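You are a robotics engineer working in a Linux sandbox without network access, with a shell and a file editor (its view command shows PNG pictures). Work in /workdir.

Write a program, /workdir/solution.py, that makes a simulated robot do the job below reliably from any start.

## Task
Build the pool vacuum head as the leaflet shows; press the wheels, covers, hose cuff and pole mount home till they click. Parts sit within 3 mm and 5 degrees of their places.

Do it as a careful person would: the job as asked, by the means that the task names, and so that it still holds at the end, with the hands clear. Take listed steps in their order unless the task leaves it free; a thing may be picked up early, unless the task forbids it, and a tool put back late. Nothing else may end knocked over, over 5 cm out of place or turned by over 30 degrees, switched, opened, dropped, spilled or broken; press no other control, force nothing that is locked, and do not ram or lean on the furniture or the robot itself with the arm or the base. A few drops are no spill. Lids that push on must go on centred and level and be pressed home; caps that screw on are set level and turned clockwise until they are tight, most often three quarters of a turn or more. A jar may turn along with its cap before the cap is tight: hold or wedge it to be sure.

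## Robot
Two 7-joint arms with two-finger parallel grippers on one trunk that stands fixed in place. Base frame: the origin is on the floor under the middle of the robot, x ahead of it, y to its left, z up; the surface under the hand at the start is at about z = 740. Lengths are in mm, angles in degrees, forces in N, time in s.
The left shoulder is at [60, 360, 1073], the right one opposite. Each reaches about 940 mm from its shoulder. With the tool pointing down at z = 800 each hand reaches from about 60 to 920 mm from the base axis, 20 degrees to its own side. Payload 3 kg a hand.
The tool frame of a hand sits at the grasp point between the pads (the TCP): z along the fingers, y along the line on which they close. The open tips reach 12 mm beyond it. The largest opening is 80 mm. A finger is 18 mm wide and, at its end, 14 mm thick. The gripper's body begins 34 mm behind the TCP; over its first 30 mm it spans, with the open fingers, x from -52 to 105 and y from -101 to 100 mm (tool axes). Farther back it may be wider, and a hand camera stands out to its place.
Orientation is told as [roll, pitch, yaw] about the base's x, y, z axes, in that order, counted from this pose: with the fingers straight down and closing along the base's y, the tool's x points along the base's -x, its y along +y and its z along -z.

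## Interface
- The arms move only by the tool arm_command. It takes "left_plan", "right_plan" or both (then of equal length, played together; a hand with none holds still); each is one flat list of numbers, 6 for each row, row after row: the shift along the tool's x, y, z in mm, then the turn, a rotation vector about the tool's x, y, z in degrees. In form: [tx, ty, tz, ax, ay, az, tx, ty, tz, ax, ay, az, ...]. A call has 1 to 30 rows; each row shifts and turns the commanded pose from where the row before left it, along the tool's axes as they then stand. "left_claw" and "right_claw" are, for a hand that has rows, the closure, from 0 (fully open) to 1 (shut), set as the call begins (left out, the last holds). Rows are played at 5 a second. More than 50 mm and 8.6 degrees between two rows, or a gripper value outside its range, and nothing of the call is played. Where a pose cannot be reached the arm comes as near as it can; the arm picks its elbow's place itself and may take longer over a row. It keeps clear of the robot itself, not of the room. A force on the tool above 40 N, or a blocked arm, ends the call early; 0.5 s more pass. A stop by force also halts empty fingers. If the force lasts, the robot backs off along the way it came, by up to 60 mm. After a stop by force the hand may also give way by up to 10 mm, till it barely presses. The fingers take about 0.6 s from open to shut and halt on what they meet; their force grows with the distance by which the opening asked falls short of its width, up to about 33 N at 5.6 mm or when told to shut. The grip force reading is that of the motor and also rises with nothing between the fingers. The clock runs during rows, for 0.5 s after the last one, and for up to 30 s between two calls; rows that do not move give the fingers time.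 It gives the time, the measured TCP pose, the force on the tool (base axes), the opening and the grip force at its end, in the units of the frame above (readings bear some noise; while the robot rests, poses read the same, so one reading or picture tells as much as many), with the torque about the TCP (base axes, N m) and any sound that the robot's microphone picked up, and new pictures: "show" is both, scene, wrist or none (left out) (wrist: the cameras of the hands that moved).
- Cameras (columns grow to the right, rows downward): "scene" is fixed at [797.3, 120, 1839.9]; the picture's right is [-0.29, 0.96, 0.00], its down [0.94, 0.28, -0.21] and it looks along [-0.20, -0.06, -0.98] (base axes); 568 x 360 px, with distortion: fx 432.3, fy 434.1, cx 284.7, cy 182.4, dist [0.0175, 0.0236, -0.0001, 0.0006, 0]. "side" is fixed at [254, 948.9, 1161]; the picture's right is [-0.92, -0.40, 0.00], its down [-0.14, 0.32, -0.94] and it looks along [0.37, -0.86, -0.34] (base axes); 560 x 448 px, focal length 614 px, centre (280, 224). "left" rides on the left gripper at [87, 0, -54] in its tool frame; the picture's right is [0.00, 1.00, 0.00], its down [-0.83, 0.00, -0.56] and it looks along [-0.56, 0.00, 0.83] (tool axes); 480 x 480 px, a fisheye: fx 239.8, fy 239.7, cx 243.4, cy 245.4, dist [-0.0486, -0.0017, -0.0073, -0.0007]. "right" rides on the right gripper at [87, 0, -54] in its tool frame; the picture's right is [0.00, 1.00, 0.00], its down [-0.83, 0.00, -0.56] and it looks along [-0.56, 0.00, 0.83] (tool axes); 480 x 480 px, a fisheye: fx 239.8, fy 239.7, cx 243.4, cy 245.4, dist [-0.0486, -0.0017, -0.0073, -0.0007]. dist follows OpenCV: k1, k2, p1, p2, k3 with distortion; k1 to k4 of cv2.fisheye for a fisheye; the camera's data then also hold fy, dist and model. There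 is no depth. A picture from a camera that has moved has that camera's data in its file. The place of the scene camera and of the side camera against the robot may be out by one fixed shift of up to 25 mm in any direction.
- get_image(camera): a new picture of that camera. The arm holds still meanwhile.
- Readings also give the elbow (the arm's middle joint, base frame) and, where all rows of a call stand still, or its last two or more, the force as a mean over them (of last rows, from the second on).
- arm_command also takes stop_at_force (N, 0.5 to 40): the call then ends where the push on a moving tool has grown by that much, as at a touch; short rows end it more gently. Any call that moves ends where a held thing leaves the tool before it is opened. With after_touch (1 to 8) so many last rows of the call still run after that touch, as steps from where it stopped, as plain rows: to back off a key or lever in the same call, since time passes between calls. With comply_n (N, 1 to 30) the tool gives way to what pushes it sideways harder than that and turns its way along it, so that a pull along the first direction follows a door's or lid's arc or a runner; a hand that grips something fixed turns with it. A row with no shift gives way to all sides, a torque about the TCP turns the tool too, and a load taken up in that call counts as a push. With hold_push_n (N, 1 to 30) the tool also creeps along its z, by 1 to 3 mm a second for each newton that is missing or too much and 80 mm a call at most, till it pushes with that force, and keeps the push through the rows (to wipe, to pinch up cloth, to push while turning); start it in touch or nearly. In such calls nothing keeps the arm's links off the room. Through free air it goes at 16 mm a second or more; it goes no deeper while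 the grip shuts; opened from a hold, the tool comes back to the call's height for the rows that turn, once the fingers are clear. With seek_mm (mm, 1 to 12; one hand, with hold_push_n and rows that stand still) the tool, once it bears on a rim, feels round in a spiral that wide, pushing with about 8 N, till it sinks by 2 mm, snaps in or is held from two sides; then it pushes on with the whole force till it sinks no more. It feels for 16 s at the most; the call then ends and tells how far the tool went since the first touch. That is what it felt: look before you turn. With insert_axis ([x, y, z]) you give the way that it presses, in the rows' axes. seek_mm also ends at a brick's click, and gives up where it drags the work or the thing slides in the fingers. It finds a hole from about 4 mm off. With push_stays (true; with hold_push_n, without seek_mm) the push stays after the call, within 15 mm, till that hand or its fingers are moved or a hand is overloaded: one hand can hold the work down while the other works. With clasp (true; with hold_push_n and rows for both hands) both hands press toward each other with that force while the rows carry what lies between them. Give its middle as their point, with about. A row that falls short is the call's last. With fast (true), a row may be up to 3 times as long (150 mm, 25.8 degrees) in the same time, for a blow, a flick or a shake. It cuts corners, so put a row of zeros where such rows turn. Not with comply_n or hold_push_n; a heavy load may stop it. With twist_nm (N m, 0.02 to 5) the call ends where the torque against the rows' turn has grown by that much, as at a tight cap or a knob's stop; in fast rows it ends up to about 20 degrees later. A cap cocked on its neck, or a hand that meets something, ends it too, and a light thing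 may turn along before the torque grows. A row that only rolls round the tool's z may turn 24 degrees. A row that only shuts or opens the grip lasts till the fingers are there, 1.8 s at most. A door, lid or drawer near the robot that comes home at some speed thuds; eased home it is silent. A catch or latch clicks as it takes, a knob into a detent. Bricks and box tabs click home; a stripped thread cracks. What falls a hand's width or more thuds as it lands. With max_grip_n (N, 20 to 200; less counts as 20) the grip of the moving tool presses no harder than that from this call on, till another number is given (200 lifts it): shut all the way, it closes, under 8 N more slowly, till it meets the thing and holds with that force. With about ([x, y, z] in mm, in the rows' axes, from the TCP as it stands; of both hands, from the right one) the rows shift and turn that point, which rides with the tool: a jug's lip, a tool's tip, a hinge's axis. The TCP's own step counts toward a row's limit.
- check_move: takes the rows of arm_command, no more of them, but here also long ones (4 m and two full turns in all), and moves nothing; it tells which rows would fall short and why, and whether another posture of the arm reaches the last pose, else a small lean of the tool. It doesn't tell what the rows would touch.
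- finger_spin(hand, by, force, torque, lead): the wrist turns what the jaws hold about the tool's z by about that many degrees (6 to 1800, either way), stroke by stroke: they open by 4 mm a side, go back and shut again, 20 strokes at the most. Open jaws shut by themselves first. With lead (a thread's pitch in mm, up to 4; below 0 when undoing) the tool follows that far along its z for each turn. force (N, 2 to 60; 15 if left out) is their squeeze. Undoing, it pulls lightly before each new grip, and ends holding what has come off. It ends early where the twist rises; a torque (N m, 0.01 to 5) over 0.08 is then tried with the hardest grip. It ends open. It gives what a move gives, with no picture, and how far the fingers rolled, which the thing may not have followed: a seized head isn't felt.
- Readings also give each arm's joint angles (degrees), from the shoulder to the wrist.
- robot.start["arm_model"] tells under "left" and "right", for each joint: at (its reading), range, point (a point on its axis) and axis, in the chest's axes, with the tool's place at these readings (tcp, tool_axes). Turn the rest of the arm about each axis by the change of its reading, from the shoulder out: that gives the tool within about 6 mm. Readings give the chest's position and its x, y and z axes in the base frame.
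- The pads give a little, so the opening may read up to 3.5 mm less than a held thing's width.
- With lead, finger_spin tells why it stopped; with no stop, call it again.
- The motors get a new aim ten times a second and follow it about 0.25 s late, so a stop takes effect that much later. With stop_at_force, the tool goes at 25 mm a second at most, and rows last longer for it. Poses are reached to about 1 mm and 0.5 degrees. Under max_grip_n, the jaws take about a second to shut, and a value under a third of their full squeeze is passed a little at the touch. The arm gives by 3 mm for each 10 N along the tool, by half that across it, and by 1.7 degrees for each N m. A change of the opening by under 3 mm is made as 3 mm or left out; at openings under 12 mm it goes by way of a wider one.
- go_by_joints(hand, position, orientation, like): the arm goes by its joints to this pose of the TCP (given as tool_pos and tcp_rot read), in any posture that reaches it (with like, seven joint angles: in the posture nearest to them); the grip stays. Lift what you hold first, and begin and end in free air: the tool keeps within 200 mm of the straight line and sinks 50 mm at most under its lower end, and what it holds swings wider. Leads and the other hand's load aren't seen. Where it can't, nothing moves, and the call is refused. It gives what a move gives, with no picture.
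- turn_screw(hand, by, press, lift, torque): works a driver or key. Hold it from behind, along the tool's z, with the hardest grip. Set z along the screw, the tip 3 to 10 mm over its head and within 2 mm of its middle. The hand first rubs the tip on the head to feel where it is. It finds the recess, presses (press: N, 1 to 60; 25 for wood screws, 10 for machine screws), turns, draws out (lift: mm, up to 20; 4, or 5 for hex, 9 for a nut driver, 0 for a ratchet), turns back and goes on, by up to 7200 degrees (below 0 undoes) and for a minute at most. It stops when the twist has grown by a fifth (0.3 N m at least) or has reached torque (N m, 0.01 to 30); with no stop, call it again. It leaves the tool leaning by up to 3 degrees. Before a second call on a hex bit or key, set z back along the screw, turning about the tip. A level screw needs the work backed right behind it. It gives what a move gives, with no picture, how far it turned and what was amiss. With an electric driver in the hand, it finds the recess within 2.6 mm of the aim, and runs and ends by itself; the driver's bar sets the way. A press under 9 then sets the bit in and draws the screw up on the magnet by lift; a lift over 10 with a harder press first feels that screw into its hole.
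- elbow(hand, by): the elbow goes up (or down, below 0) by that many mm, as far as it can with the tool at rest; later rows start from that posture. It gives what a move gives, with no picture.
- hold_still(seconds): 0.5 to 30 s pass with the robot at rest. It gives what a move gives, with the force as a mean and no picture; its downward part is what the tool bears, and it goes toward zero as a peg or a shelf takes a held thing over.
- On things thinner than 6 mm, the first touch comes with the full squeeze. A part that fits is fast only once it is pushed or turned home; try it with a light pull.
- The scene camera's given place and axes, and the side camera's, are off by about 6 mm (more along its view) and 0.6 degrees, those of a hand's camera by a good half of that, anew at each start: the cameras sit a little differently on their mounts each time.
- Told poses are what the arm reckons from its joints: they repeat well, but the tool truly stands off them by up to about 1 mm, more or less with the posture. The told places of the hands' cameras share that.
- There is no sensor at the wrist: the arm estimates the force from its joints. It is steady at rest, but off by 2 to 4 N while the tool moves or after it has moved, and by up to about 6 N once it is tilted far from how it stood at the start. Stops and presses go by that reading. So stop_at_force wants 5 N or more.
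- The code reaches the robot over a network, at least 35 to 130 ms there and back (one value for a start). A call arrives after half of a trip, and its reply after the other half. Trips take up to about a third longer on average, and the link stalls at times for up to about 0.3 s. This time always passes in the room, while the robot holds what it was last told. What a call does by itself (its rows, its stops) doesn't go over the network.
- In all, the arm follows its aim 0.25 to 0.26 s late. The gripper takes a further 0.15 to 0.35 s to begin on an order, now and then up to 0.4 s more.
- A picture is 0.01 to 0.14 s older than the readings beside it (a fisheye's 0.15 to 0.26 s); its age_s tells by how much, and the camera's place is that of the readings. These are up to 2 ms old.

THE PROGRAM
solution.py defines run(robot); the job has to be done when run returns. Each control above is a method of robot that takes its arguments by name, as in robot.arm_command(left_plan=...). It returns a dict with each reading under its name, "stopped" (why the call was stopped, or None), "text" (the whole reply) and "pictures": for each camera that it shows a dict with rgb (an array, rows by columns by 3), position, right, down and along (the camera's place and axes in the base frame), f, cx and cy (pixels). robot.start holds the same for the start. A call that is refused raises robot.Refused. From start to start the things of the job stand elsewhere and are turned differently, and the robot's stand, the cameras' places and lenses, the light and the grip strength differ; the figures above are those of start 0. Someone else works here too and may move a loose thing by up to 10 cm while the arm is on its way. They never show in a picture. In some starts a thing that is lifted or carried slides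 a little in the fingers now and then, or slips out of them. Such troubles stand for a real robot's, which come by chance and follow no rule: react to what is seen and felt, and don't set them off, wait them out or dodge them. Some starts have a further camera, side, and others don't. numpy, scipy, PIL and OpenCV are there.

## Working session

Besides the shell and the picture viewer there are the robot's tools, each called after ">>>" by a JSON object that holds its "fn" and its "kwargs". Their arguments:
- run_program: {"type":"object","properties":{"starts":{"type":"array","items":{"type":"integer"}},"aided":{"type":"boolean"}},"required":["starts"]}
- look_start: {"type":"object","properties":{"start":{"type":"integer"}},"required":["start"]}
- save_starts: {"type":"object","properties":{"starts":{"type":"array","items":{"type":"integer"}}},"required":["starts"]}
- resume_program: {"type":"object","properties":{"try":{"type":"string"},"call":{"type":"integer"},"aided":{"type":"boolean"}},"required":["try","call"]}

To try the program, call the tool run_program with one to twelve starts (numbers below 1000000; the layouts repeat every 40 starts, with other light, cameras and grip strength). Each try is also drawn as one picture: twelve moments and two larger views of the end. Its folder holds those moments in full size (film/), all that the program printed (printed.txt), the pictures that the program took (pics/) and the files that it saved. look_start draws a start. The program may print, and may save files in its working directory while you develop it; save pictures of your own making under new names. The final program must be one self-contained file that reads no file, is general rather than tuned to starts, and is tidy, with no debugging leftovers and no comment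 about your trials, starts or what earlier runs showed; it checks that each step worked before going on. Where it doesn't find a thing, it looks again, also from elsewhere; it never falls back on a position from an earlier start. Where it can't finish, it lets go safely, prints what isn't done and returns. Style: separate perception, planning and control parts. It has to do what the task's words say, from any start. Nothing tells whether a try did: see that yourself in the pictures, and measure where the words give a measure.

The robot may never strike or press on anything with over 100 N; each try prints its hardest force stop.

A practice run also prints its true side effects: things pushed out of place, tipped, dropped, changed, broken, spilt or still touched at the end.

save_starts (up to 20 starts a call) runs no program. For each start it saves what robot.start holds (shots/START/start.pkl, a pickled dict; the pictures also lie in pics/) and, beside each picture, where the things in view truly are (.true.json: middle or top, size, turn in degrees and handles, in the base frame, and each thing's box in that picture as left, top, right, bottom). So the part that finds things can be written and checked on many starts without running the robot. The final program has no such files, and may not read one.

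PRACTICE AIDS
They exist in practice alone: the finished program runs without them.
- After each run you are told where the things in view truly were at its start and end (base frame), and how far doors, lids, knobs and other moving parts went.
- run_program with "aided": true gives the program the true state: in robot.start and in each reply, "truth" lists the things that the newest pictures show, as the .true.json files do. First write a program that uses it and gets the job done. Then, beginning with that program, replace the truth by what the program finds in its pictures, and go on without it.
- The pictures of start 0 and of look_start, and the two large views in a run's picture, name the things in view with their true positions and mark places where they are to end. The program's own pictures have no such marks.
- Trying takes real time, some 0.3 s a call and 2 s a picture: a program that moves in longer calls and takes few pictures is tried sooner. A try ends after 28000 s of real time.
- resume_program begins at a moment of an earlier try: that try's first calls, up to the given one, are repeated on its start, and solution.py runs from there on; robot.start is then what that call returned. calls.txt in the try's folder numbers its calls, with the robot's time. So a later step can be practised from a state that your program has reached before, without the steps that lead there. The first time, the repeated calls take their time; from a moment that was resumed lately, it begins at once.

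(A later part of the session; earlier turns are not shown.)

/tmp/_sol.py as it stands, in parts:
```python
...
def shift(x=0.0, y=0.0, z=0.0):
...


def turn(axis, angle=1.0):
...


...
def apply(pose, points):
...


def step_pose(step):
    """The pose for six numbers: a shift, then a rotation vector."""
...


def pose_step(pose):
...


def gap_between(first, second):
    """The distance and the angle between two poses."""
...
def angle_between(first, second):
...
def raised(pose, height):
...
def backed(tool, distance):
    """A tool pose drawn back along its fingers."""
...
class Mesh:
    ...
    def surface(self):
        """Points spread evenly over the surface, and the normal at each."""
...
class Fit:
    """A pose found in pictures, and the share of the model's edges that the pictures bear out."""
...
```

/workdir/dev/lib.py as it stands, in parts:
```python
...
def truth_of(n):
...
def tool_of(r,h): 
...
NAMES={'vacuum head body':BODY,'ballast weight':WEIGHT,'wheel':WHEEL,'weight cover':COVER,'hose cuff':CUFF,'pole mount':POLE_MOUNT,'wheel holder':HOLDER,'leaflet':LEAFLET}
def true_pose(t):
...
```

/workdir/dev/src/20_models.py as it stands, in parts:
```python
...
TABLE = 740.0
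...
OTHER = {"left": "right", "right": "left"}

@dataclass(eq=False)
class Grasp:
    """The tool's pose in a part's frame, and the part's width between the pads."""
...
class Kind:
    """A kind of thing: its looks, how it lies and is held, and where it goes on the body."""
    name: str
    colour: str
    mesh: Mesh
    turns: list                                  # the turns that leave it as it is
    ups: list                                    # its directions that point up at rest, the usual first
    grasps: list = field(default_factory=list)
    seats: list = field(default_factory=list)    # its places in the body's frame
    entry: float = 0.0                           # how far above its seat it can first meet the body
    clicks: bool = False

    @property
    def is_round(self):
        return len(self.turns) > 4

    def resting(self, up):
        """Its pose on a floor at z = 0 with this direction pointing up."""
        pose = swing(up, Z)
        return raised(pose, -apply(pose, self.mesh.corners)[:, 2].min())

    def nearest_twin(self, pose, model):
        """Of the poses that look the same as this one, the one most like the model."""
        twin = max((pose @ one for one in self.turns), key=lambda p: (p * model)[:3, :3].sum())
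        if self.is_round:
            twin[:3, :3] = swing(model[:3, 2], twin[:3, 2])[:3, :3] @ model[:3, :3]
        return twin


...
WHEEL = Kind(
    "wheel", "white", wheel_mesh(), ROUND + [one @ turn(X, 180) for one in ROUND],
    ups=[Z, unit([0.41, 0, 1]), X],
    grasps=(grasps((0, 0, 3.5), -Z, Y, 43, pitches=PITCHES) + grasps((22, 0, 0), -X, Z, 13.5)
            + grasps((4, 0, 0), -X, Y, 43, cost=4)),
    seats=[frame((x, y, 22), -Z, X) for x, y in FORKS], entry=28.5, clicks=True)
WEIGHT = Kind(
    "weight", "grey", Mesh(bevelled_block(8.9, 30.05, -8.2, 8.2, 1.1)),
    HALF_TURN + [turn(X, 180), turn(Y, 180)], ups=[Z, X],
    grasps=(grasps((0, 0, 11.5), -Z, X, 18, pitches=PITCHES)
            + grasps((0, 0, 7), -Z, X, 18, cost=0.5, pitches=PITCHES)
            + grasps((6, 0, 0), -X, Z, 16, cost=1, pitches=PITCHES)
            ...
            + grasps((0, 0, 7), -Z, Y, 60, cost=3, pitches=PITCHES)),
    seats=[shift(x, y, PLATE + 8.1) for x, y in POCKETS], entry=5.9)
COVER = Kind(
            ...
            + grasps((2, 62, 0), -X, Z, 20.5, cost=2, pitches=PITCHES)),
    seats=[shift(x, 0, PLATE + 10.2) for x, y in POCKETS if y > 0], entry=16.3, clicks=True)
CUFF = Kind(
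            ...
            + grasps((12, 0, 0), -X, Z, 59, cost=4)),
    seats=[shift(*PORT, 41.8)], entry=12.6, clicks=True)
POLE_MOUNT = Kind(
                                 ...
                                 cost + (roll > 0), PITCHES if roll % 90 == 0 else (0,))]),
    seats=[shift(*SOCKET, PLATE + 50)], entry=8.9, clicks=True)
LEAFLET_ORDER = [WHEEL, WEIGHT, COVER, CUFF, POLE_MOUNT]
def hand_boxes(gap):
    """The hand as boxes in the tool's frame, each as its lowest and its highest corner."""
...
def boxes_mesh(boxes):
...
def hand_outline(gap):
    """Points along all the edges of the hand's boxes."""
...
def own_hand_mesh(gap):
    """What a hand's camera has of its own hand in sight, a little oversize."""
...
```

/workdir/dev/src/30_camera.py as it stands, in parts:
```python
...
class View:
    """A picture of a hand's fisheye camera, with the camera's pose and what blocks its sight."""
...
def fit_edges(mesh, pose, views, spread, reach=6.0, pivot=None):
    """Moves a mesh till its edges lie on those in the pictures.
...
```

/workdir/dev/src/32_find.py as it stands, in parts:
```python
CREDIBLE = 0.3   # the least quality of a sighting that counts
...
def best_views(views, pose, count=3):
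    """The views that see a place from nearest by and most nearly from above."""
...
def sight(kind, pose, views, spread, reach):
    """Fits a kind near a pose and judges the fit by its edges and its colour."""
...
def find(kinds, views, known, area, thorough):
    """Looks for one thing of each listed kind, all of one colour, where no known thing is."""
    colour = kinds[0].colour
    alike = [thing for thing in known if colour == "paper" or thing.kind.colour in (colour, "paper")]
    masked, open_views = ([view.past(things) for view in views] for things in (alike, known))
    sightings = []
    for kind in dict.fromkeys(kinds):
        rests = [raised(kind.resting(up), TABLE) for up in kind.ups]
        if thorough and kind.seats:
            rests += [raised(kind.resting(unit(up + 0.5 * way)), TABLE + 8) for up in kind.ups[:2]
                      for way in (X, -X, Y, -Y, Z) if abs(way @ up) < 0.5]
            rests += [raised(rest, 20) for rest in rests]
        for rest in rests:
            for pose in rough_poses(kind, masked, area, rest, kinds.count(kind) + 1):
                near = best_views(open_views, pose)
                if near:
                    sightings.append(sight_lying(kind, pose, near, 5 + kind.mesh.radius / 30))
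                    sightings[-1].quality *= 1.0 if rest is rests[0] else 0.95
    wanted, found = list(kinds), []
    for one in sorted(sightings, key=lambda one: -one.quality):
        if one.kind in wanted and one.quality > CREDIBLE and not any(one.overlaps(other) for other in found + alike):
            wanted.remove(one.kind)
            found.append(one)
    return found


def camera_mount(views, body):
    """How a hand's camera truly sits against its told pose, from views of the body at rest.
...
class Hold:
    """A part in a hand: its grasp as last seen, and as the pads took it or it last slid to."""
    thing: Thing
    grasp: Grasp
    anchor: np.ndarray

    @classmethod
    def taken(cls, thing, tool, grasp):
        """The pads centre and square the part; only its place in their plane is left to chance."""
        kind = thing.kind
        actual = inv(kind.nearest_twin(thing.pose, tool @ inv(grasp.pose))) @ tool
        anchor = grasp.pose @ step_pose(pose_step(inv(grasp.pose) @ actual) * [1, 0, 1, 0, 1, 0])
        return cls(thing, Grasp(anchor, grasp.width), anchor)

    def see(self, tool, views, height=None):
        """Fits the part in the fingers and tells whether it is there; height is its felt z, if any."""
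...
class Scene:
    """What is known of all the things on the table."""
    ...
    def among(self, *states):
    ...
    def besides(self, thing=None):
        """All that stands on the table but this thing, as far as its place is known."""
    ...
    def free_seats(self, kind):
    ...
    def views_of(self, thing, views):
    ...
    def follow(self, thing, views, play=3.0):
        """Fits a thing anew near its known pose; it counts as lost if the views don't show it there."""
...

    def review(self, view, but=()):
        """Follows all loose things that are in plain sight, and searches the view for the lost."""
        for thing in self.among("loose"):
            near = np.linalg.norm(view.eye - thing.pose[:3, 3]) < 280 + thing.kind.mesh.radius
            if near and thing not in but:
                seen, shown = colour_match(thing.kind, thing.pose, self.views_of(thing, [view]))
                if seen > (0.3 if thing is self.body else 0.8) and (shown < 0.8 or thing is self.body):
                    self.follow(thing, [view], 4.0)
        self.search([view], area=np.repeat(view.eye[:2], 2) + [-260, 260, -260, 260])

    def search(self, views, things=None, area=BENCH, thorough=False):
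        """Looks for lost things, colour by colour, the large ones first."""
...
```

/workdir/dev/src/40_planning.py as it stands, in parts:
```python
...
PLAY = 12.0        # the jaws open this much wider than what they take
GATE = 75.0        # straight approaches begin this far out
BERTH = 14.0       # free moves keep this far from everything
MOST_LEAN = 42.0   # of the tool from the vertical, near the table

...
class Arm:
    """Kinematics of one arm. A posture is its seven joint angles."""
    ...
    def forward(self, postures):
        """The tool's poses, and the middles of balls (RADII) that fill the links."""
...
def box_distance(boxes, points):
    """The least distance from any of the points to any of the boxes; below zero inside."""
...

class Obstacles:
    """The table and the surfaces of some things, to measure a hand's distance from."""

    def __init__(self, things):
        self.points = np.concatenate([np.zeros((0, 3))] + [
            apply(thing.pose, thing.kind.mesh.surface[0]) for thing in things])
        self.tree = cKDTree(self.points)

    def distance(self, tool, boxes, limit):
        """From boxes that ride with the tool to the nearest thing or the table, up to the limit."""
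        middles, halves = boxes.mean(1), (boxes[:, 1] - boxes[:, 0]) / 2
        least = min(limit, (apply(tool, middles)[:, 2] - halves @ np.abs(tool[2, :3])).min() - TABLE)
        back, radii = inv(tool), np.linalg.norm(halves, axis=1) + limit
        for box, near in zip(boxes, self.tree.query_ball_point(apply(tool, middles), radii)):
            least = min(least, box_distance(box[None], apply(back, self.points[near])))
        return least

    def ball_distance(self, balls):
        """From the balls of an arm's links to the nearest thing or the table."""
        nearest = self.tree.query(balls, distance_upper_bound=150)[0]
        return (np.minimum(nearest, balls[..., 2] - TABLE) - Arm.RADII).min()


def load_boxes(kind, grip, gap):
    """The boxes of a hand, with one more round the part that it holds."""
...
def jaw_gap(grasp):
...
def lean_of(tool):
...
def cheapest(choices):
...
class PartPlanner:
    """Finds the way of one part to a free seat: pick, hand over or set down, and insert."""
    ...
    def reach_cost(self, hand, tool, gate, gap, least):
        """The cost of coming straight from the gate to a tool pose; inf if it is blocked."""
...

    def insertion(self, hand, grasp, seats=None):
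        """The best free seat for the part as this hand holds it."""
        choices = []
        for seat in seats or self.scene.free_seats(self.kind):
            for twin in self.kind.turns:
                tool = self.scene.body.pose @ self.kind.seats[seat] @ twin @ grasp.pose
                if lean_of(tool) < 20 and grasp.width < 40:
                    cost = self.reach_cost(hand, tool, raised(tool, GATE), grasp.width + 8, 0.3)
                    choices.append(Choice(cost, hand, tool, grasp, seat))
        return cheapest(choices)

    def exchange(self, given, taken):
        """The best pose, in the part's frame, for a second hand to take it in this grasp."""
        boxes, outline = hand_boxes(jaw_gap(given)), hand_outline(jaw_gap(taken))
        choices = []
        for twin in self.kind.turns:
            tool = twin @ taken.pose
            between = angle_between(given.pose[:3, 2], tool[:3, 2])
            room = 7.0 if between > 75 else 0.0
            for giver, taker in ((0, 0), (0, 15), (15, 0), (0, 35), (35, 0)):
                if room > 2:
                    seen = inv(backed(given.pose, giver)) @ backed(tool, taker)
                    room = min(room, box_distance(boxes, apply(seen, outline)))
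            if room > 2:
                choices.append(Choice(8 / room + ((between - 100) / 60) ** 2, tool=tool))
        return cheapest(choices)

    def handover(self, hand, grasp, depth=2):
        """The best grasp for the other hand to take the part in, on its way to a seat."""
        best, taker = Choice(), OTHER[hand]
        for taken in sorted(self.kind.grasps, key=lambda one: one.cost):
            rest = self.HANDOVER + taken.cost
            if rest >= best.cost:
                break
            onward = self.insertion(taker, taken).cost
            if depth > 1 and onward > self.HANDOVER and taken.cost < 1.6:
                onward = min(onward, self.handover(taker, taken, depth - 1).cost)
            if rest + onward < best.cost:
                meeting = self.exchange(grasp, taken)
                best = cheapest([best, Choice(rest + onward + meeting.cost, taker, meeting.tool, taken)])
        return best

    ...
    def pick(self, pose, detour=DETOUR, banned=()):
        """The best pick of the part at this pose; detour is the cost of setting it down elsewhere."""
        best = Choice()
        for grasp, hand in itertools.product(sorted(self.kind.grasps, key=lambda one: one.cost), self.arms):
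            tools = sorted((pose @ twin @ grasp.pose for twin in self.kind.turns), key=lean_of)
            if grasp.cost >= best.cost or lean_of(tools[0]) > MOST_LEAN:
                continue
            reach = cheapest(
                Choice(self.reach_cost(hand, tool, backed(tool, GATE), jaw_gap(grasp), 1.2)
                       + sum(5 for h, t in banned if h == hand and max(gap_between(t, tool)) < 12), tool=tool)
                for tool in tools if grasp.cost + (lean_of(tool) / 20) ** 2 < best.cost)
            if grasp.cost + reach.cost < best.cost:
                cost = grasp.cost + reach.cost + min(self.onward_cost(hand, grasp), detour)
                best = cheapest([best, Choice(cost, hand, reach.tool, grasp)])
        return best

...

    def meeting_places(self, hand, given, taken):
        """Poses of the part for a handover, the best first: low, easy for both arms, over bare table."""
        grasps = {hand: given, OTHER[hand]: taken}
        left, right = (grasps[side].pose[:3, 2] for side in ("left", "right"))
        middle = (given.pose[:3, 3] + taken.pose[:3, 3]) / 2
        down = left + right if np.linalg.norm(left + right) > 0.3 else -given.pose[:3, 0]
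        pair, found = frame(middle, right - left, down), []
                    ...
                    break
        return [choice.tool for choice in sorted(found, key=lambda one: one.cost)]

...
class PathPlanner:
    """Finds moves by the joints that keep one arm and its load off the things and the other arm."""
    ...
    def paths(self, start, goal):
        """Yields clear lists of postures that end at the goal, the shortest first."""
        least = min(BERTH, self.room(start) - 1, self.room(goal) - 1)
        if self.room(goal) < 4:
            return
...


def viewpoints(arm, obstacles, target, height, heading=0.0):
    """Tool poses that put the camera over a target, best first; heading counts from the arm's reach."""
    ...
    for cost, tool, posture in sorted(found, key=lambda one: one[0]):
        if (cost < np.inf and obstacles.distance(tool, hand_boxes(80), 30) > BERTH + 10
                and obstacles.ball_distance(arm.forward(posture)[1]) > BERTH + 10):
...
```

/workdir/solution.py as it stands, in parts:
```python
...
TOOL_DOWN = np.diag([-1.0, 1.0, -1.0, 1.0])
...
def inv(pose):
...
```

```bash
cd /workdir/dev; python - <<'E'
p='src/20_models.py'; s=open(p).read()
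s=s.replace('''    entry: float = 0.0                           # how far above its seat it can first meet the body
''','''    rims: tuple = ()                             # how far above its seat it can catch, highest first
''')
s=s.replace("entry=28.5,","rims=(28.5, 11.0),").replace("entry=5.9)","rims=(5.9,))").replace("entry=16.3,","rims=(16.3, 5.9),").replace("entry=12.6,","rims=(12.6,),").replace("entry=8.9,","rims=(8.9,),")
open(p,'w').write(s)

p='src/32_find.py'; s=open(p).read()
s=s.replace("quality *= 1.0 if rest is rests[0] else 0.95","quality *= 1.0 if rest is rests[0] else 0.88")
s=s.replace('''    def taken(cls, thing, tool, grasp):
        """The pads centre and square the part; only its place in their plane is left to chance."""
        kind = thing.kind
''','''    def taken(cls, thing, tool, grasp, gap):
        """The pads centre and square the part; only its place in their plane is left to chance."""
        kind = thing.kind
        if kind is WEIGHT and grasp.width < 20 and (gap < 16.6) != (grasp.width < 17):
            grasp = Grasp(turn(Y, 90) @ grasp.pose, 34 - grasp.width)  # it lay on its other face
            thing.pose = thing.pose @ turn(Y, -90)
''')
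s=s.replace('''    anchor: np.ndarray

''','''    anchor: np.ndarray
    failed: bool = False

''')
open(p,'w').write(s)

p='src/40_planning.py'; s=open(p).read()
s=s.replace('''    def __init__(self, things):
        self.points =''','''    def __init__(self, things):
        self.floor = TABLE
        self.points =''')
s=s.replace('''        middles, halves = boxes.mean(1), (boxes[:, 1] - boxes[:, 0]) / 2
        least = min(limit, (apply(tool, middles)[:, 2] - halves @ np.abs(tool[2, :3])).min() - TABLE)
        back, radii = inv(tool), np.linalg.norm(halves, axis=1) + limit
        for box, near in zip(boxes, self.tree.query_ball_point(apply(tool, middles), radii)):''','''        least = min(limit, lowest(tool, boxes) - self.floor)
        back, radii = inv(tool), np.linalg.norm(boxes[:, 1] - boxes[:, 0], axis=1) / 2 + limit
        for box, near in zip(boxes, self.tree.query_ball_point(apply(tool, boxes.mean(1)), radii)):''')
s=s.replace('''class Obstacles:''','''def lowest(tool, boxes):
    return (apply(tool, boxes.mean(1))[:, 2] - (boxes[:, 1] - boxes[:, 0]) / 2 @ np.abs(tool[2, :3])).min()


class Obstacles:''')
s=s.replace('''@dataclass
class Choice:''','''def gate_of(tool):
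    """Where the straight way along the fingers to a pick begins."""
    return backed(tool, GATE / np.cos(np.radians(lean_of(tool))))


@dataclass
class Choice:''')
s=s.replace("self.reach_cost(hand, tool, backed(tool, GATE), jaw_gap(grasp), 1.2)","self.reach_cost(hand, tool, gate_of(tool), jaw_gap(grasp), 1.2)")
s=s.replace('''    def insertion(self, hand, grasp, seats=None):''','''    def insertion(self, hand, grasp):''').replace("for seat in seats or self.scene.free_seats","for seat in self.scene.free_seats")
s=s.replace('''        least = min(BERTH, self.room(start) - 1''','''        ends = [lowest(tool, self.boxes) for tool in self.arm.forward([start, goal])[0]]
        self.obstacles.floor = min(CRUISE, *ends) - BERTH
        least = min(BERTH, self.room(start) - 1''')
s=s.replace('''MOST_LEAN = 42.0   #''','''CRUISE = 800.0     # and stay this high, since loose things may have been moved
MOST_LEAN = 42.0   #''')
open(p,'w').write(s)
E
cat > src/50_control.py <<'E'


# ======================================================================================
# Control
# ======================================================================================

class Setback(Exception):
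    """A step did not go as planned. The job goes on from how things stand."""


class Rig:
    """The robot's readings and moves, and what its hands hold."""

    STILL = [0.0] * 6

    def __init__(self, robot, scene):
        self.robot, self.scene, self.readings = robot, scene, robot.start
        self.arms = {hand: Arm(robot.start["arm_model"][hand], robot.start["chest position"]) for hand in OTHER}
        self.mounts = {hand: np.eye(4) for hand in OTHER}
        self.holds = {}
        self.clicks = 0

    def tool(self, hand):
        pose = shift(*self.readings[f"{hand}_tool_pos"])
        pose[:3, :3] = Rotation.from_euler("xyz", self.readings[f"{hand}_tcp_rot"], degrees=True).as_matrix()
        return pose @ TOOL_DOWN

    def posture(self, hand):
        return np.array(self.readings[f"{hand}_joint angles"], float)

    def gap(self, hand):
        return self.readings[f"{hand}_finger_gap"]

    def boxes(self, hand):
        hold = self.holds.get(hand)
        return load_boxes(hold.thing.kind, hold.grasp.pose, self.gap(hand)) if hold else hand_boxes(self.gap(hand))

    def call(self, control, **arguments):
        """Runs a control, keeps track of the held parts and returns whether it ran to its end."""
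        self.readings = control(**arguments)
        self.clicks += sum(line.startswith("heard") and ("snap" in line or "click" in line)
                           for line in self.readings["text"].splitlines())
        for hand, hold in list(self.holds.items()):
            hold.thing.pose = self.tool(hand) @ inv(hold.grasp.pose)
            if self.gap(hand) < 0.7 * hold.grasp.width:
                del self.holds[hand]
                hold.thing.state, hold.thing.pose[2, 3] = "lost", TABLE + 10
                raise Setback(f"the {hold.thing.kind.name} slipped out of the fingers")
        return not self.readings["stopped"]

    def glide(self, hand, *goals, pace=25.0, touch=12.0):
        """Moves in straight lines, pace mm a row, and returns False if it meets something."""
        rows, here = [], self.tool(hand)
        for goal in goals:
            whole = pose_step(inv(here) @ goal)
            count = int(max(np.linalg.norm(whole[:3]) / pace, np.linalg.norm(whole[3:]) / 4)) + 1
            rows += [np.r_[apply(turn(whole[3:], -i / count), whole[:3]), whole[3:]] / count for i in range(count)]
            here = goal
        return all(self.call(self.robot.arm_command, stop_at_force=touch,
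                             **{f"{hand}_plan": np.concatenate(rows[i:i + 30]).tolist()})
                   for i in range(0, len(rows), 30))

    def reach(self, hand, goal, **options):
        """A glide that has to arrive."""
        for _ in range(2):
            self.glide(hand, goal, **options)
            if max(gap_between(self.tool(hand), goal)) < 2.5:
                return
        raise Setback(f"the {hand} hand was held up on its way")

    def set_jaws(self, hand, gap):
        """Opens or shuts the fingers and waits till they stand still."""
        for _ in range(3):
            before = self.gap(hand)
            self.call(self.robot.arm_command, **{f"{hand}_plan": self.STILL * 3, f"{hand}_claw": 1 - gap / 80})
            gripping = gap == 0 and self.readings[f"{hand}_grasp_force"] > 15 and abs(self.gap(hand) - before) < 0.5
            if abs(self.gap(hand) - gap) < 3 or gripping:
                return

    def release(self, hand, play):
        hold = self.holds.pop(hand)
        self.set_jaws(hand, min(80.0, hold.grasp.width + play))

    def look(self, *hands):
        """Views of these hands' cameras."""
        self.call(self.robot.arm_command, show="wrist", **{f"{hand}_plan": self.STILL for hand in hands})
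        return [View(self.readings["pictures"][hand], self.mounts[hand],
                     [(own_hand_mesh(self.gap(hand)), self.tool(hand)),
                      (boxes_mesh(hand_boxes(self.gap(OTHER[hand]))), self.tool(OTHER[hand]))])
                for hand in hands]

    def travel(self, hand, goal, toward=None):
        """Takes a hand through free air to a pose, in a posture from which it can go on toward another."""
        arm = self.arms[hand]
        like = None if toward is None else arm.posture(toward)[0]
        posture = arm.posture(goal, like)[0]
        if posture is None:
            raise Setback(f"the {hand} hand can't reach there")
        if OTHER[hand] not in self.holds:
            self.park(OTHER[hand])
        self.travel_to_posture(hand, posture)

    def park(self, hand):
        if np.abs(self.posture(hand) - self.arms[hand].parked).max() > 8:
            self.travel_to_posture(hand, self.arms[hand].parked)

    def travel_to_posture(self, hand, goal):
        arm, other = self.arms[hand], OTHER[hand]
        obstacles = Obstacles(self.scene.besides())
        for _ in range(3):
            if obstacles.distance(self.tool(hand), self.boxes(hand), BERTH) < 0.7 * BERTH:
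                self.glide(hand, raised(self.tool(hand), 35))
        for _ in range(3):
            planner = PathPlanner(arm, self.boxes(hand), obstacles,
                                  self.arms[other], self.posture(other), self.boxes(other))
            start = self.posture(hand)
            for path in itertools.islice(planner.paths(start, goal), 6):
                if all(self.go_by_joints(hand, posture) for posture in path):
                    return
                if np.abs(self.posture(hand) - start).max() > 1:
                    break
            else:
                break
        raise Setback(f"the {hand} arm found no free way")

    def go_by_joints(self, hand, posture):
        tool = self.arms[hand].forward(posture)[0][0]
        with warnings.catch_warnings(action="ignore"):
            angles = Rotation.from_matrix((tool @ TOOL_DOWN)[:3, :3]).as_euler("xyz", degrees=True)
        try:
            self.call(self.robot.go_by_joints, hand=hand, position=tool[:3, 3].tolist(),
                      orientation=angles.tolist(), like=posture.tolist())
        except self.robot.Refused:
            return False
        return max(gap_between(self.tool(hand), tool)) < 5
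E
cat > src/60_job.py <<'E'


# ======================================================================================
# The job
# ======================================================================================

class Job:
    """Builds the vacuum head part by part, planning each step from how things stand."""

    SURVEY = [(480, 120), (730, 120), (730, 420), (480, 420)]
    SEARCH = [(0, 0), (0, 0), (1.2, 0), (-1.2, 0), (0, 1.2), (0, -1.2), (2.4, 0), (-2.4, 0),
              (1.2, 1.2), (-1.2, -1.2), (1.2, -1.2), (-1.2, 1.2), (0, 2.4), (0, -2.4)]
    MOST_STEPS = 24   # for one part

    def __init__(self, robot):
        self.scene = Scene()
        self.rig = Rig(robot, self.scene)
        self.failed_picks = []

    def build(self):
        if not self.persist(self.take_stock, lambda: self.scene.among("loose")[2:], 3):
            return
        for kind in LEAFLET_ORDER:
            for left in range(len(kind.seats), 0, -1):
                if not self.persist(lambda: self.advance(kind),
                                    lambda: len(self.scene.free_seats(kind)) < left, self.MOST_STEPS):
                    return

    def persist(self, step, done, most):
        for _ in range(most):
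            try:
                step()
            except Setback as setback:
                print(f"Setback: {setback}.")
            if done():
                return True
        return False

    def advance(self, kind):
        """Does the next step that brings a part of this kind nearer to its seat."""
        if self.scene.body.state == "lost":
            return self.look_for(self.scene.body)
        if not self.rig.holds:
            return self.pick(kind)
        (hand, hold), = self.rig.holds.items()
        planner = PartPlanner(self.rig.arms, self.scene, hold.thing)
        if not hold.failed:
            direct = planner.insertion(hand, hold.grasp)
            handover = planner.handover(hand, hold.grasp) if direct.cost > planner.HANDOVER else Choice()
            if direct.cost <= min(handover.cost, planner.DETOUR + 10):
                return self.insert(hand, direct)
            if handover.cost <= planner.DETOUR + 10:
                return self.hand_over(hand, handover, planner)
        return self.set_down(hand, planner.set_down(hand, hold.grasp))

    def finish(self):
        """Lays down what is still held, clears the hands and says what is not done."""
        for hand, hold in list(self.rig.holds.items()):
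            planner = PartPlanner(self.rig.arms, self.scene, hold.thing)
            self.persist(lambda: self.set_down(hand, planner.set_down(hand, hold.grasp)),
                         lambda: hand not in self.rig.holds, 2)
        for hand in OTHER:
            self.persist(lambda: self.rig.park(hand), lambda: True, 1)
        missing = [f"{len(self.scene.free_seats(kind))} x {kind.name}"
                   for kind in LEAFLET_ORDER if self.scene.free_seats(kind)]
        print("Not fitted: " + ", ".join(missing) + "." if missing else "The vacuum head is built.")

    # Looking

    def survey(self):
        """Views of the whole bench from above, for each hand."""
        views = {hand: [] for hand in OTHER}
        for hand in list(self.rig.holds) or OTHER:
            for x, y in self.SURVEY:
                self.rig.travel(hand, shift(x, y if hand == "left" else -y, TABLE + 310) @ TOOL_DOWN)
                views[hand] += self.rig.look(hand)
        return views

    def view_of(self, hand, target, height, heading):
        obstacles = Obstacles(self.scene.besides())
        tool = next(viewpoints(self.rig.arms[hand], self.rig.boxes(hand), obstacles, target, height, heading), None)
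        if tool is None:
            raise Setback(f"the {hand} hand can't look there")
        self.rig.travel(hand, tool)
        return self.rig.look(hand)[0]

    def take_stock(self):
        """Finds the body and the leaflet, calibrates both cameras on the body, then finds the rest."""
        scene, views = self.scene, self.survey()
        scene.search(views["left"] + views["right"], [scene.body, scene.leaflet])
        if scene.body.state == "lost":
            raise Setback("the body is not in sight")
        for hand in ("right", "left"):
            views[hand] += self.calibrate(hand, views[hand])
            for view in views[hand]:
                view.pose = view.told @ self.rig.mounts[hand]
        views = views["left"] + views["right"]
        scene.follow(scene.body, views[-3:])
        scene.search(views)
        scene.search(views, thorough=True)

    def calibrate(self, hand, far_views):
        """Finds a camera's mount from close views of the body, in which the body has to lie still."""
        body = self.scene.body
        for _ in range(3):
            views = [self.view_of(hand, body.pose[:3, 3], 150, heading) for heading in (-95, 0, 95)]
            for used in (views + best_views(far_views, body.pose, 2), views):
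                mount, misfit = camera_mount(used, body.pose)
                if misfit < 3:
                    self.rig.mounts[hand] = mount
                    return views
            body.state = "lost"
            self.look_for(body)
        raise Setback(f"the {hand} camera's views don't agree")

    def look_for(self, thing):
        """Searches round a lost thing's last place from several sides, then the whole bench."""
        views = []
        if thing.pose is not None:
            place = np.r_[thing.pose[:2, 3], TABLE]
            hand = next(iter(self.rig.holds), "left" if place[1] > 0 else "right")
            for height, heading in ((240, 0), (170, 100), (170, -100)):
                views.append(self.view_of(hand, place, height, heading))
                self.scene.review(views[-1])
                if len(views) > 1:
                    self.scene.search(views, [thing], np.repeat(place[:2], 2) + [-170, 170, -170, 170], True)
                if thing.state != "lost":
                    return
        views += sum(self.survey().values(), [])
        self.scene.search(views)
        self.scene.search(views, [thing], thorough=True)
        if thing.state == "lost":
            raise Setback(f"a {thing.kind.name} is nowhere to be seen")

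    def see_hold(self, hand, views, height=None):
        """Measures how the part sits in the hand; a grasp that can't be made out is given up."""
        hold = self.rig.holds[hand]
        if not hold.see(self.rig.tool(hand), views, height):
            hold.failed = True
            raise Setback(f"the {hold.thing.kind.name} can't be made out in the fingers")

    # Steps

    def pick(self, kind):
        rig, scene = self.rig, self.scene
        loose, lost = ([thing for thing in scene.among(state) if thing.kind is kind] for state in ("loose", "lost"))
        if lost:
            self.persist(lambda: self.look_for(lost[0]), lambda: True, 1)
            loose = [thing for thing in scene.among("loose") if thing.kind is kind]
        plans = {thing: PartPlanner(rig.arms, scene, thing).pick(thing.pose, banned=self.failed_picks)
                 for thing in loose}
        thing = min(plans, key=lambda one: plans[one].cost, default=None)
        if thing is None or plans[thing].cost == np.inf:
            raise Setback(f"no {kind.name} can be taken")
        choice, planned = plans[thing], thing.pose
        hand, grasp, tool, views = choice.hand, choice.grasp, choice.tool, []
        rig.travel(hand, gate_of(tool), tool)
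        rig.set_jaws(hand, jaw_gap(grasp))
        for distance in (30, 0):
            views += rig.look(hand)
            if not scene.follow(thing, views) or not scene.follow(thing, views[-1:], 1.0):
                scene.review(views[-1])
                raise Setback(f"the {kind.name} is no longer where it was")
            scene.follow(thing, views, 1.0)
            scene.review(views[-1], but=[thing])
            tool = kind.nearest_twin(thing.pose, planned) @ inv(planned) @ choice.tool
            planner = PartPlanner(rig.arms, scene, thing)
            if planner.reach_cost(hand, tool, gate_of(tool), jaw_gap(grasp), 0.3) == np.inf:
                raise Setback(f"the way to the {kind.name} is not free")
            self.failed_picks.append((hand, tool))
            rig.reach(hand, backed(tool, distance), pace=15 if distance else 3, touch=7)
            self.failed_picks.pop()
        self.close_on(hand, thing, grasp)
        rig.reach(hand, raised(rig.tool(hand), GATE), touch=20)

    def close_on(self, hand, thing, grasp):
        """Shuts the fingers on a part; if they don't find its width, they open and draw back."""
        rig = self.rig
        rig.set_jaws(hand, 0)
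        if abs(rig.gap(hand) + 0.7 - grasp.width) > 3.5:
            self.failed_picks.append((hand, rig.tool(hand)))
            rig.set_jaws(hand, jaw_gap(grasp))
            rig.glide(hand, backed(rig.tool(hand), GATE))
            raise Setback(f"the fingers missed the {thing.kind.name}")
        rig.holds[hand] = Hold.taken(thing, rig.tool(hand), grasp, rig.gap(hand))
        thing.state = "held"

    def hand_over(self, giver, choice, planner):
        """Passes the part to the other hand in the air, which takes it by other faces."""
        rig, taker = self.rig, choice.hand
        hold, grasp = rig.holds[giver], Grasp(choice.tool, choice.grasp.width)
        place = planner.meeting_place(giver, hold.grasp, grasp)
        if place is None:
            hold.failed = True
            raise Setback("there is no room for a handover")
        rig.travel(giver, place @ hold.grasp.pose)
        rig.travel(taker, backed(place @ grasp.pose, GATE), place @ grasp.pose)
        rig.set_jaws(taker, jaw_gap(grasp))
        own, facing = rig.look(giver, taker)
        self.see_hold(giver, [own])
        if planner.room_between(hold.grasp, grasp) < 1:
            raise Setback(f"the {hold.thing.kind.name} has slid in the fingers")
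        rig.reach(taker, backed(hold.thing.pose @ grasp.pose, 28), touch=7)
        seen = fit_edges(hold.thing.kind.mesh, hold.thing.pose, [own, *rig.look(taker)], [1.5] * 6, 8)
        pose = hold.thing.kind.nearest_twin(seen.pose, hold.thing.pose)
        try:
            rig.reach(taker, pose @ grasp.pose, pace=4, touch=7)
        except Setback:
            rig.glide(taker, backed(rig.tool(taker), GATE))
            raise
        hold.thing.pose = pose
        self.close_on(taker, hold.thing, grasp)
        rig.release(giver, PLAY)
        rig.reach(giver, backed(rig.tool(giver), GATE))

    def set_down(self, hand, choice):
        rig, thing = self.rig, self.rig.holds[hand].thing
        if choice.cost == np.inf:
            raise Setback(f"there is no room to lay the {thing.kind.name} down")
        rig.travel(hand, raised(choice.tool, GATE), choice.tool)
        self.scene.review(rig.look(hand)[0])
        if PartPlanner(rig.arms, self.scene, thing).crowding(choice.tool @ inv(choice.grasp.pose)):
            raise Setback("something lies in the way")
        rig.glide(hand, raised(choice.tool, 12), touch=7)
        rig.glide(hand, raised(choice.tool, -12), pace=1.5, touch=6)
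        rig.release(hand, PLAY)
        self.scene.place(thing, thing.pose)
        rig.reach(hand, gate_of(rig.tool(hand)))

    def insert(self, hand, choice):
        """Lines the part up over its seat, feels it in, presses it home, lets go and checks it."""
        rig, scene, hold = self.rig, self.scene, self.rig.holds[hand]
        kind, clicks = hold.thing.kind, rig.clicks

        def seat():
            return scene.body.pose @ kind.seats[choice.seat]

        def home():
            return kind.nearest_twin(seat(), hold.thing.pose) @ hold.grasp.pose

        def height():
            return hold.thing.pose[2, 3] - seat()[2, 3]

        rig.travel(hand, raised(choice.tool, GATE), choice.tool)
        for above in (kind.rims[0] + 7, kind.rims[0] + 2.5):
            self.see_over_body(hand)
            planner = PartPlanner(rig.arms, scene, hold.thing)
            if planner.seat_cost(hand, home(), hold.grasp, -0.5) == np.inf:
                raise Setback(f"the {kind.name} can't be brought to its seat as it is")
            rig.reach(hand, raised(home(), above), pace=12, touch=7)
        for attempt, aside in enumerate(self.SEARCH):
            goal = shift(*rig.tool(hand)[:2, :2] @ aside) @ home()
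            rig.glide(hand, raised(goal, height()), raised(goal, -3), pace=1.0, touch=6)
            if kind.clicks and height() < 0.6 * kind.rims[-1]:
                self.press(hand, raised(rig.tool(hand), -height()), clicks)
            if rig.clicks > clicks or height() < (1.0 if kind.clicks else 0.55 * kind.rims[-1]):
                break
            rim = min(kind.rims, key=lambda rim: abs(rim - height()))
            error = height() - rim
            rig.glide(hand, raised(rig.tool(hand), max(rim - height(), 0) + 3.5), pace=3)
            if attempt % 5 == 0:
                self.see_over_body(hand, hold.thing.pose[2, 3] - error if abs(error) < 3.5 else None)
        else:
            hold.failed = True
            raise Setback(f"the {kind.name} would not go in")
        rig.release(hand, 8)
        hold.thing.state, hold.thing.seat = "seated", choice.seat
        rig.reach(hand, raised(rig.tool(hand), GATE))
        self.check_seated(hand, hold.thing, rig.clicks > clicks)

    def see_over_body(self, hand, height=None):
        """Measures the part in the hand and the body under it in one picture."""
        view, = self.rig.look(hand)
        self.see_hold(hand, [view], height)
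        self.scene.follow(self.scene.body, [view], 4.0)
        self.scene.review(view, but=[self.scene.body])
        if self.scene.body.state == "lost":
            raise Setback("the body is no longer where it was")

    def press(self, hand, home, clicks):
        """Presses down, harder the second time, till there are more clicks than these."""
        for force in (22, 33):
            if self.rig.clicks == clicks:
                self.rig.glide(hand, raised(home, -14), pace=1.0, touch=force)

    def check_seated(self, hand, thing, clicked):
        """A part is home if it clicked; a weight, or a part that didn't click, has to be seen in its seat."""
        view, = self.rig.look(hand)
        self.scene.follow(self.scene.body, [view], 4.0)
        if not self.scene.sits(thing, view) and not clicked:
            thing.state = "lost"
            self.scene.search([view], [thing], np.repeat(thing.pose[:2, 3], 2) + [-40, 40, -40, 40], True)
            raise Setback(f"the {thing.kind.name} is not in its seat")


def run(robot):
    job = Job(robot)
    job.build()
    job.finish()
E
python - <<'E'
p='/workdir/dev/src/40_planning.py'; s=open(p).read()
s=s.replace('''                if lean_of(tool) < 20 and grasp.width < 40:
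                    cost = self.reach_cost(hand, tool, raised(tool, GATE), grasp.width + 8, 0.3)
                    choices.append(Choice(cost, hand, tool, grasp, seat))
        return cheapest(choices)
''','''                choices.append(Choice(self.seat_cost(hand, tool, grasp, 0.3), hand, tool, grasp, seat))
        return cheapest(choices)
''')
s=s.replace('''    def insertion(self, hand, grasp):''','''    def seat_cost(self, hand, tool, grasp, least):
        if lean_of(tool) > 22 - 4 * least or grasp.width > 40:
            return np.inf
        return self.reach_cost(hand, tool, raised(tool, GATE), grasp.width + 8, least)

    def insertion(self, hand, grasp):''')
old=s[s.index('    def exchange(self'):s.index('    def handover(self')]
new='''    @staticmethod
    def room_between(given, taken):
        """How far apart two hands with these grasps stay as they come and go, up to 7 mm."""
        room = 7.0
        for giver, taker in ((0, 0), (0, 15), (15, 0), (0, 35), (35, 0)):
            if room > 0:
                seen = inv(backed(given.pose, giver)) @ backed(taken.pose, taker)
                room = min(room, box_distance(hand_boxes(jaw_gap(given)), apply(seen, hand_outline(jaw_gap(taken)))))
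        return room

    def exchange(self, given, taken):
        """The best pose, in the part's frame, for a second hand to take it in this grasp."""
        choices = []
        for twin in self.kind.turns:
            tool = twin @ taken.pose
            between = angle_between(given.pose[:3, 2], tool[:3, 2])
            room = self.room_between(given, Grasp(tool, taken.width)) if between > 75 else 0
            if room > 2:
                choices.append(Choice(8 / room + ((between - 100) / 60) ** 2, tool=tool))
        return cheapest(choices)

'''
s=s.replace(old,new)
s=s.replace('''    def meeting_places(self, hand, given, taken):
        """Poses of the part for a handover, the best first: low, easy for both arms, over bare table."""''','''    def crowding(self, pose):
        """Whether the part at this pose would come close to another thing."""
        return self.obstacles.tree.query(apply(pose, self.kind.mesh.surface[0]))[0].min() < 8

    def meeting_place(self, hand, given, taken):
        """The best pose of the part for a handover: low, easy for both arms, over bare table."""''')
s=s.replace("        return [choice.tool for choice in sorted(found, key=lambda one: one.cost)]","        return cheapest(found).tool")
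s=s.replace("def viewpoints(arm, obstacles, target, height, heading=0.0):","def viewpoints(arm, boxes, obstacles, target, height, heading):").replace("obstacles.distance(tool, hand_boxes(80), 30) > BERTH + 10","obstacles.distance(tool, boxes, 30) > BERTH + 10")
open(p,'w').write(s)
p='/workdir/dev/src/32_find.py'; s=open(p).read()
s=s.replace('''    def review(self, view, but=()):''','''    def sits(self, thing, view):
        """Whether the view shows a part in its seat."""
        seat = self.body.pose @ thing.kind.seats[thing.seat]
        sightings = [sight(thing.kind, raised(seat, height), self.views_of(thing, [view]), [1.2] * 3 + [2] * 3, 5)
                     for height in (0, thing.kind.rims[-1])]
        best = max(sightings, key=lambda one: one.quality)
        distance, angle = gap_between(seat, thing.kind.nearest_twin(best.pose, seat))
        return best.quality > CREDIBLE and distance < 2.8 and angle < 4.5

    def review(self, view, but=()):''')
open(p,'w').write(s)
E
python -c "import lib"
```

```text
(no output)
```

```bash
cd /workdir/dev; df -h /workdir | tail -1; ls ../runs/008_start3 ../runs/008_start3/pics | head -30; cat > mock.py <<'E'
from lib import *
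import lib
class Mock:
    class Refused(Exception): pass
    def __init__(s,n):
        s.start=pickle.load(open(f'/workdir/shots/{n}/start.pkl','rb')); s.r=dict(s.start); s.job=None; s.calls=0; s.gj=0; s.worst=0
        s.arms={h:Arm(s.start['arm_model'][h],s.start['chest position']) for h in OTHER}
    def set(s,h,T,like):
        q=s.arms[h].posture(T,np.array(like))[0]
        if q is None: print('    MOCK unreachable',h,T[:3,3].round()); return
        s.r[h+'_tool_pos']=T[:3,3].tolist(); s.r[h+'_joint angles']=q.tolist()
        with warnings.catch_warnings(action='ignore'): s.r[h+'_tcp_rot']=Rotation.from_matrix((T@TOOL_DOWN)[:3,:3]).as_euler('xyz',degrees=True).tolist()
    def rep(s): s.calls+=1; s.r['stopped']=None; s.r['text']=''; return dict(s.r)
    def go_by_joints(s,hand,position,orientation,like):
        s.r[hand+'_tool_pos']=position; s.r[hand+'_tcp_rot']=orientation; s.r[hand+'_joint angles']=like; s.gj+=1; return s.rep()
    def arm_command(s,**k):
        for h in OTHER:
            if h+'_plan' in k:
                T=tool_of(s.r,h); rows=np.reshape(k[h+'_plan'],(-1,6))
                for row in rows: T=T@step_pose(row)
                if rows.any(): s.set(h,T,s.r[h+'_joint angles'])
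                if h+'_claw' in k:
                    s.r[h+'_finger_gap']=80*(1-k[h+'_claw']) if k[h+'_claw']<1 else s.width-0.5; s.r[h+'_grasp_force']=30
        return s.rep()
Rig.look=lambda s,*h:[None]*len(h)
Scene.follow=lambda s,*a,**k:True
Scene.review=lambda s,*a,**k:None
Scene.sits=lambda s,*a:True
Hold.see=lambda s,*a:True
lib.fit_edges=lambda m,p,*a:Fit(p)
class J(Job):
    def take_stock(s):
        tr=truth_of(s.n)
        if not any(t['name']=='leaflet' for t in tr): tr.append(dict(name='leaflet',centre=[1000,40,873],yaw=-90))
        for t in tr:
            th=next(x for x in s.scene.things if x.kind is NAMES[t['name']] and x.state=='lost'); P=true_pose(t)
            if th.kind is WHEEL and t['centre'][2]>760: P=P@turn(X,75)
            s.scene.place(th,P)
        s.survey()
        for h in OTHER:
            for hd in (-95,0,95): s.view_of(h,s.scene.body.pose[:3,3],150,hd)
    def close_on(s,h,t,g): s.rig.robot.width=g.width; s.out.append(f' {t.kind.name[:3]}' *(not s.rig.holds)+h[0].upper()+str(round(lean_of(s.rig.tool(h)))if not s.rig.holds else '')); super().close_on(h,t,g)
    def set_down(s,*a): s.out.append('_'); super().set_down(*a)
    def look_for(s,t): raise Setback('look_for '+t.kind.name)
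    def insert(s,h,c): s.out.append(f'>{c.cost:.0f}'); super().insert(h,c)
if __name__=='__main__':
  for n in map(int,sys.argv[1:]):
    t0=time.time(); m=Mock(n); j=J(m); j.n=n; j.out=[]; j.MOST_STEPS=6
    j.build(); print(n,f'{time.time()-t0:.0f}s',m.calls,m.gj,''.join(j.out)); j.finish(); sys.stdout.flush()
E
export OMP_NUM_THREADS=1 OPENBLAS_NUM_THREADS=1; timeout 500 python mock.py 3 0 2>&1 | tail -30
```

```text
/dev/vda        252G  1.9G   80G   3% /
../runs/008_start3:
calls.txt
film
film.png
pics
printed.txt
solution.py
survey.pkl

../runs/008_start3/pics:
000_left.json
000_left.png
000_right.json
000_right.png
000_scene.json
000_scene.png
000_side.json
000_side.png
003_left.json
003_left.png
006_left.json
006_left.png
008_left.json
008_left.png
011_left.json
011_left.png
014_right.json
014_right.png
017_right.json
017_right.png
3 110s 294 86  wheL0R>1 wheL0R>1 wheR15L>1 wheR0L>1 weiR0>1 weiR0>1 weiR0>1 weiR0>1 covR0>0 covR0LR>1 hosL4R>1 polL1R>0
The vacuum head is built.
0 113s 277 76  wheL0R>1 wheL0R>1 wheR0L>1 wheL0RL>1 weiL0>1 weiL0>1 weiR0>1 weiR15>2 covR0>1 covL15>1 hosL4R>2 polL16R>1
The vacuum head is built.
```

```bash
cd /workdir/dev; export OMP_NUM_THREADS=1 OPENBLAS_NUM_THREADS=1; timeout 550 python -m cProfile -o /tmp/prof mock.py 3; python -c "
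import pstats; pstats.Stats('/tmp/prof').sort_stats('cumtime').print_stats(32)" | cut -c1-130 | tail -36
```

```text
3 142s 294 86  wheL0R>1 wheL0R>1 wheR15L>1 wheR0L>1 weiR0>1 weiR0>1 weiR0>1 weiR0>1 covR0>0 covR0LR>1 hosL4R>1 polL1R>0
The vacuum head is built.

   ncalls  tottime  percall  cumtime  percall filename:lineno(function)
    544/1    0.008    0.000  143.461  143.461 {built-in method builtins.exec}
        1    0.000    0.000  143.461  143.461 mock.py:1(<module>)
       15    0.000    0.000  142.590    9.506 /tmp/_sol.py:1429(persist)
        1    0.000    0.000  142.312  142.312 /tmp/_sol.py:1420(build)
       32    0.000    0.000  138.468    4.327 /tmp/_sol.py:1425(<lambda>)
       32    0.001    0.000  138.468    4.327 /tmp/_sol.py:1439(advance)
       12    0.002    0.000  102.483    8.540 /tmp/_sol.py:1544(pick)
  500/224    0.051    0.000   97.630    0.436 /tmp/_sol.py:1111(handover)
       25    0.014    0.001   97.214    3.889 /tmp/_sol.py:1130(pick)
   475483   28.968    0.000   90.073    0.000 /tmp/_sol.py:976(box_distance)
     1627    0.316    0.000   86.383    0.053 /tmp/_sol.py:1100(exchange)
    22691    0.443    0.000   84.662    0.004 /tmp/_sol.py:1090(room_between)
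      302    0.003    0.000   81.080    0.268 /tmp/_sol.py:1126(onward_cost)
   860998   63.180    0.000   63.180    0.000 {method 'reduce' of 'numpy.ufunc' objects}
   118627    0.096    0.000   43.530    0.000 {method 'max' of 'numpy.ndarray' objects}
     8632    0.267    0.000   31.221    0.004 /tmp/_sol.py:1056(reach_cost)
    29285   12.962    0.000   20.749    0.001 /tmp/_sol.py:997(distance)
     1108    0.265    0.000   17.651    0.016 /tmp/_sol.py:1081(insertion)
    51802    0.044    0.000   17.576    0.000 /tmp/_sol.py:1076(seat_cost)
   139983    0.120    0.000   17.370    0.000 {method 'sum' of 'numpy.ndarray' objects}
       73    0.010    0.000   17.276    0.237 /tmp/_sol.py:1372(travel_to_posture)
       54    0.002    0.000   17.073    0.316 /tmp/_sol.py:1357(travel)
649027/387533    0.178    0.000   15.663    0.000 {built-in method builtins.min}
     6342    0.015    0.000   15.580    0.002 /tmp/_sol.py:1040(cheapest)
     6830    0.060    0.000   15.522    0.002 /tmp/_sol.py:1137(<genexpr>)
      146    0.044    0.000   11.917    0.082 /tmp/_sol.py:1232(paths)
     3338    0.641    0.000   11.720    0.004 /tmp/_sol.py:1213(room)
8871/5425    0.015    0.000   11.249    0.002 {built-in method builtins.all}
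      223    0.001    0.000   10.989    0.049 /tmp/_sol.py:1248(<genexpr>)
      124    0.011    0.000   10.988    0.089 /tmp/_sol.py:1224(is_clear)
```

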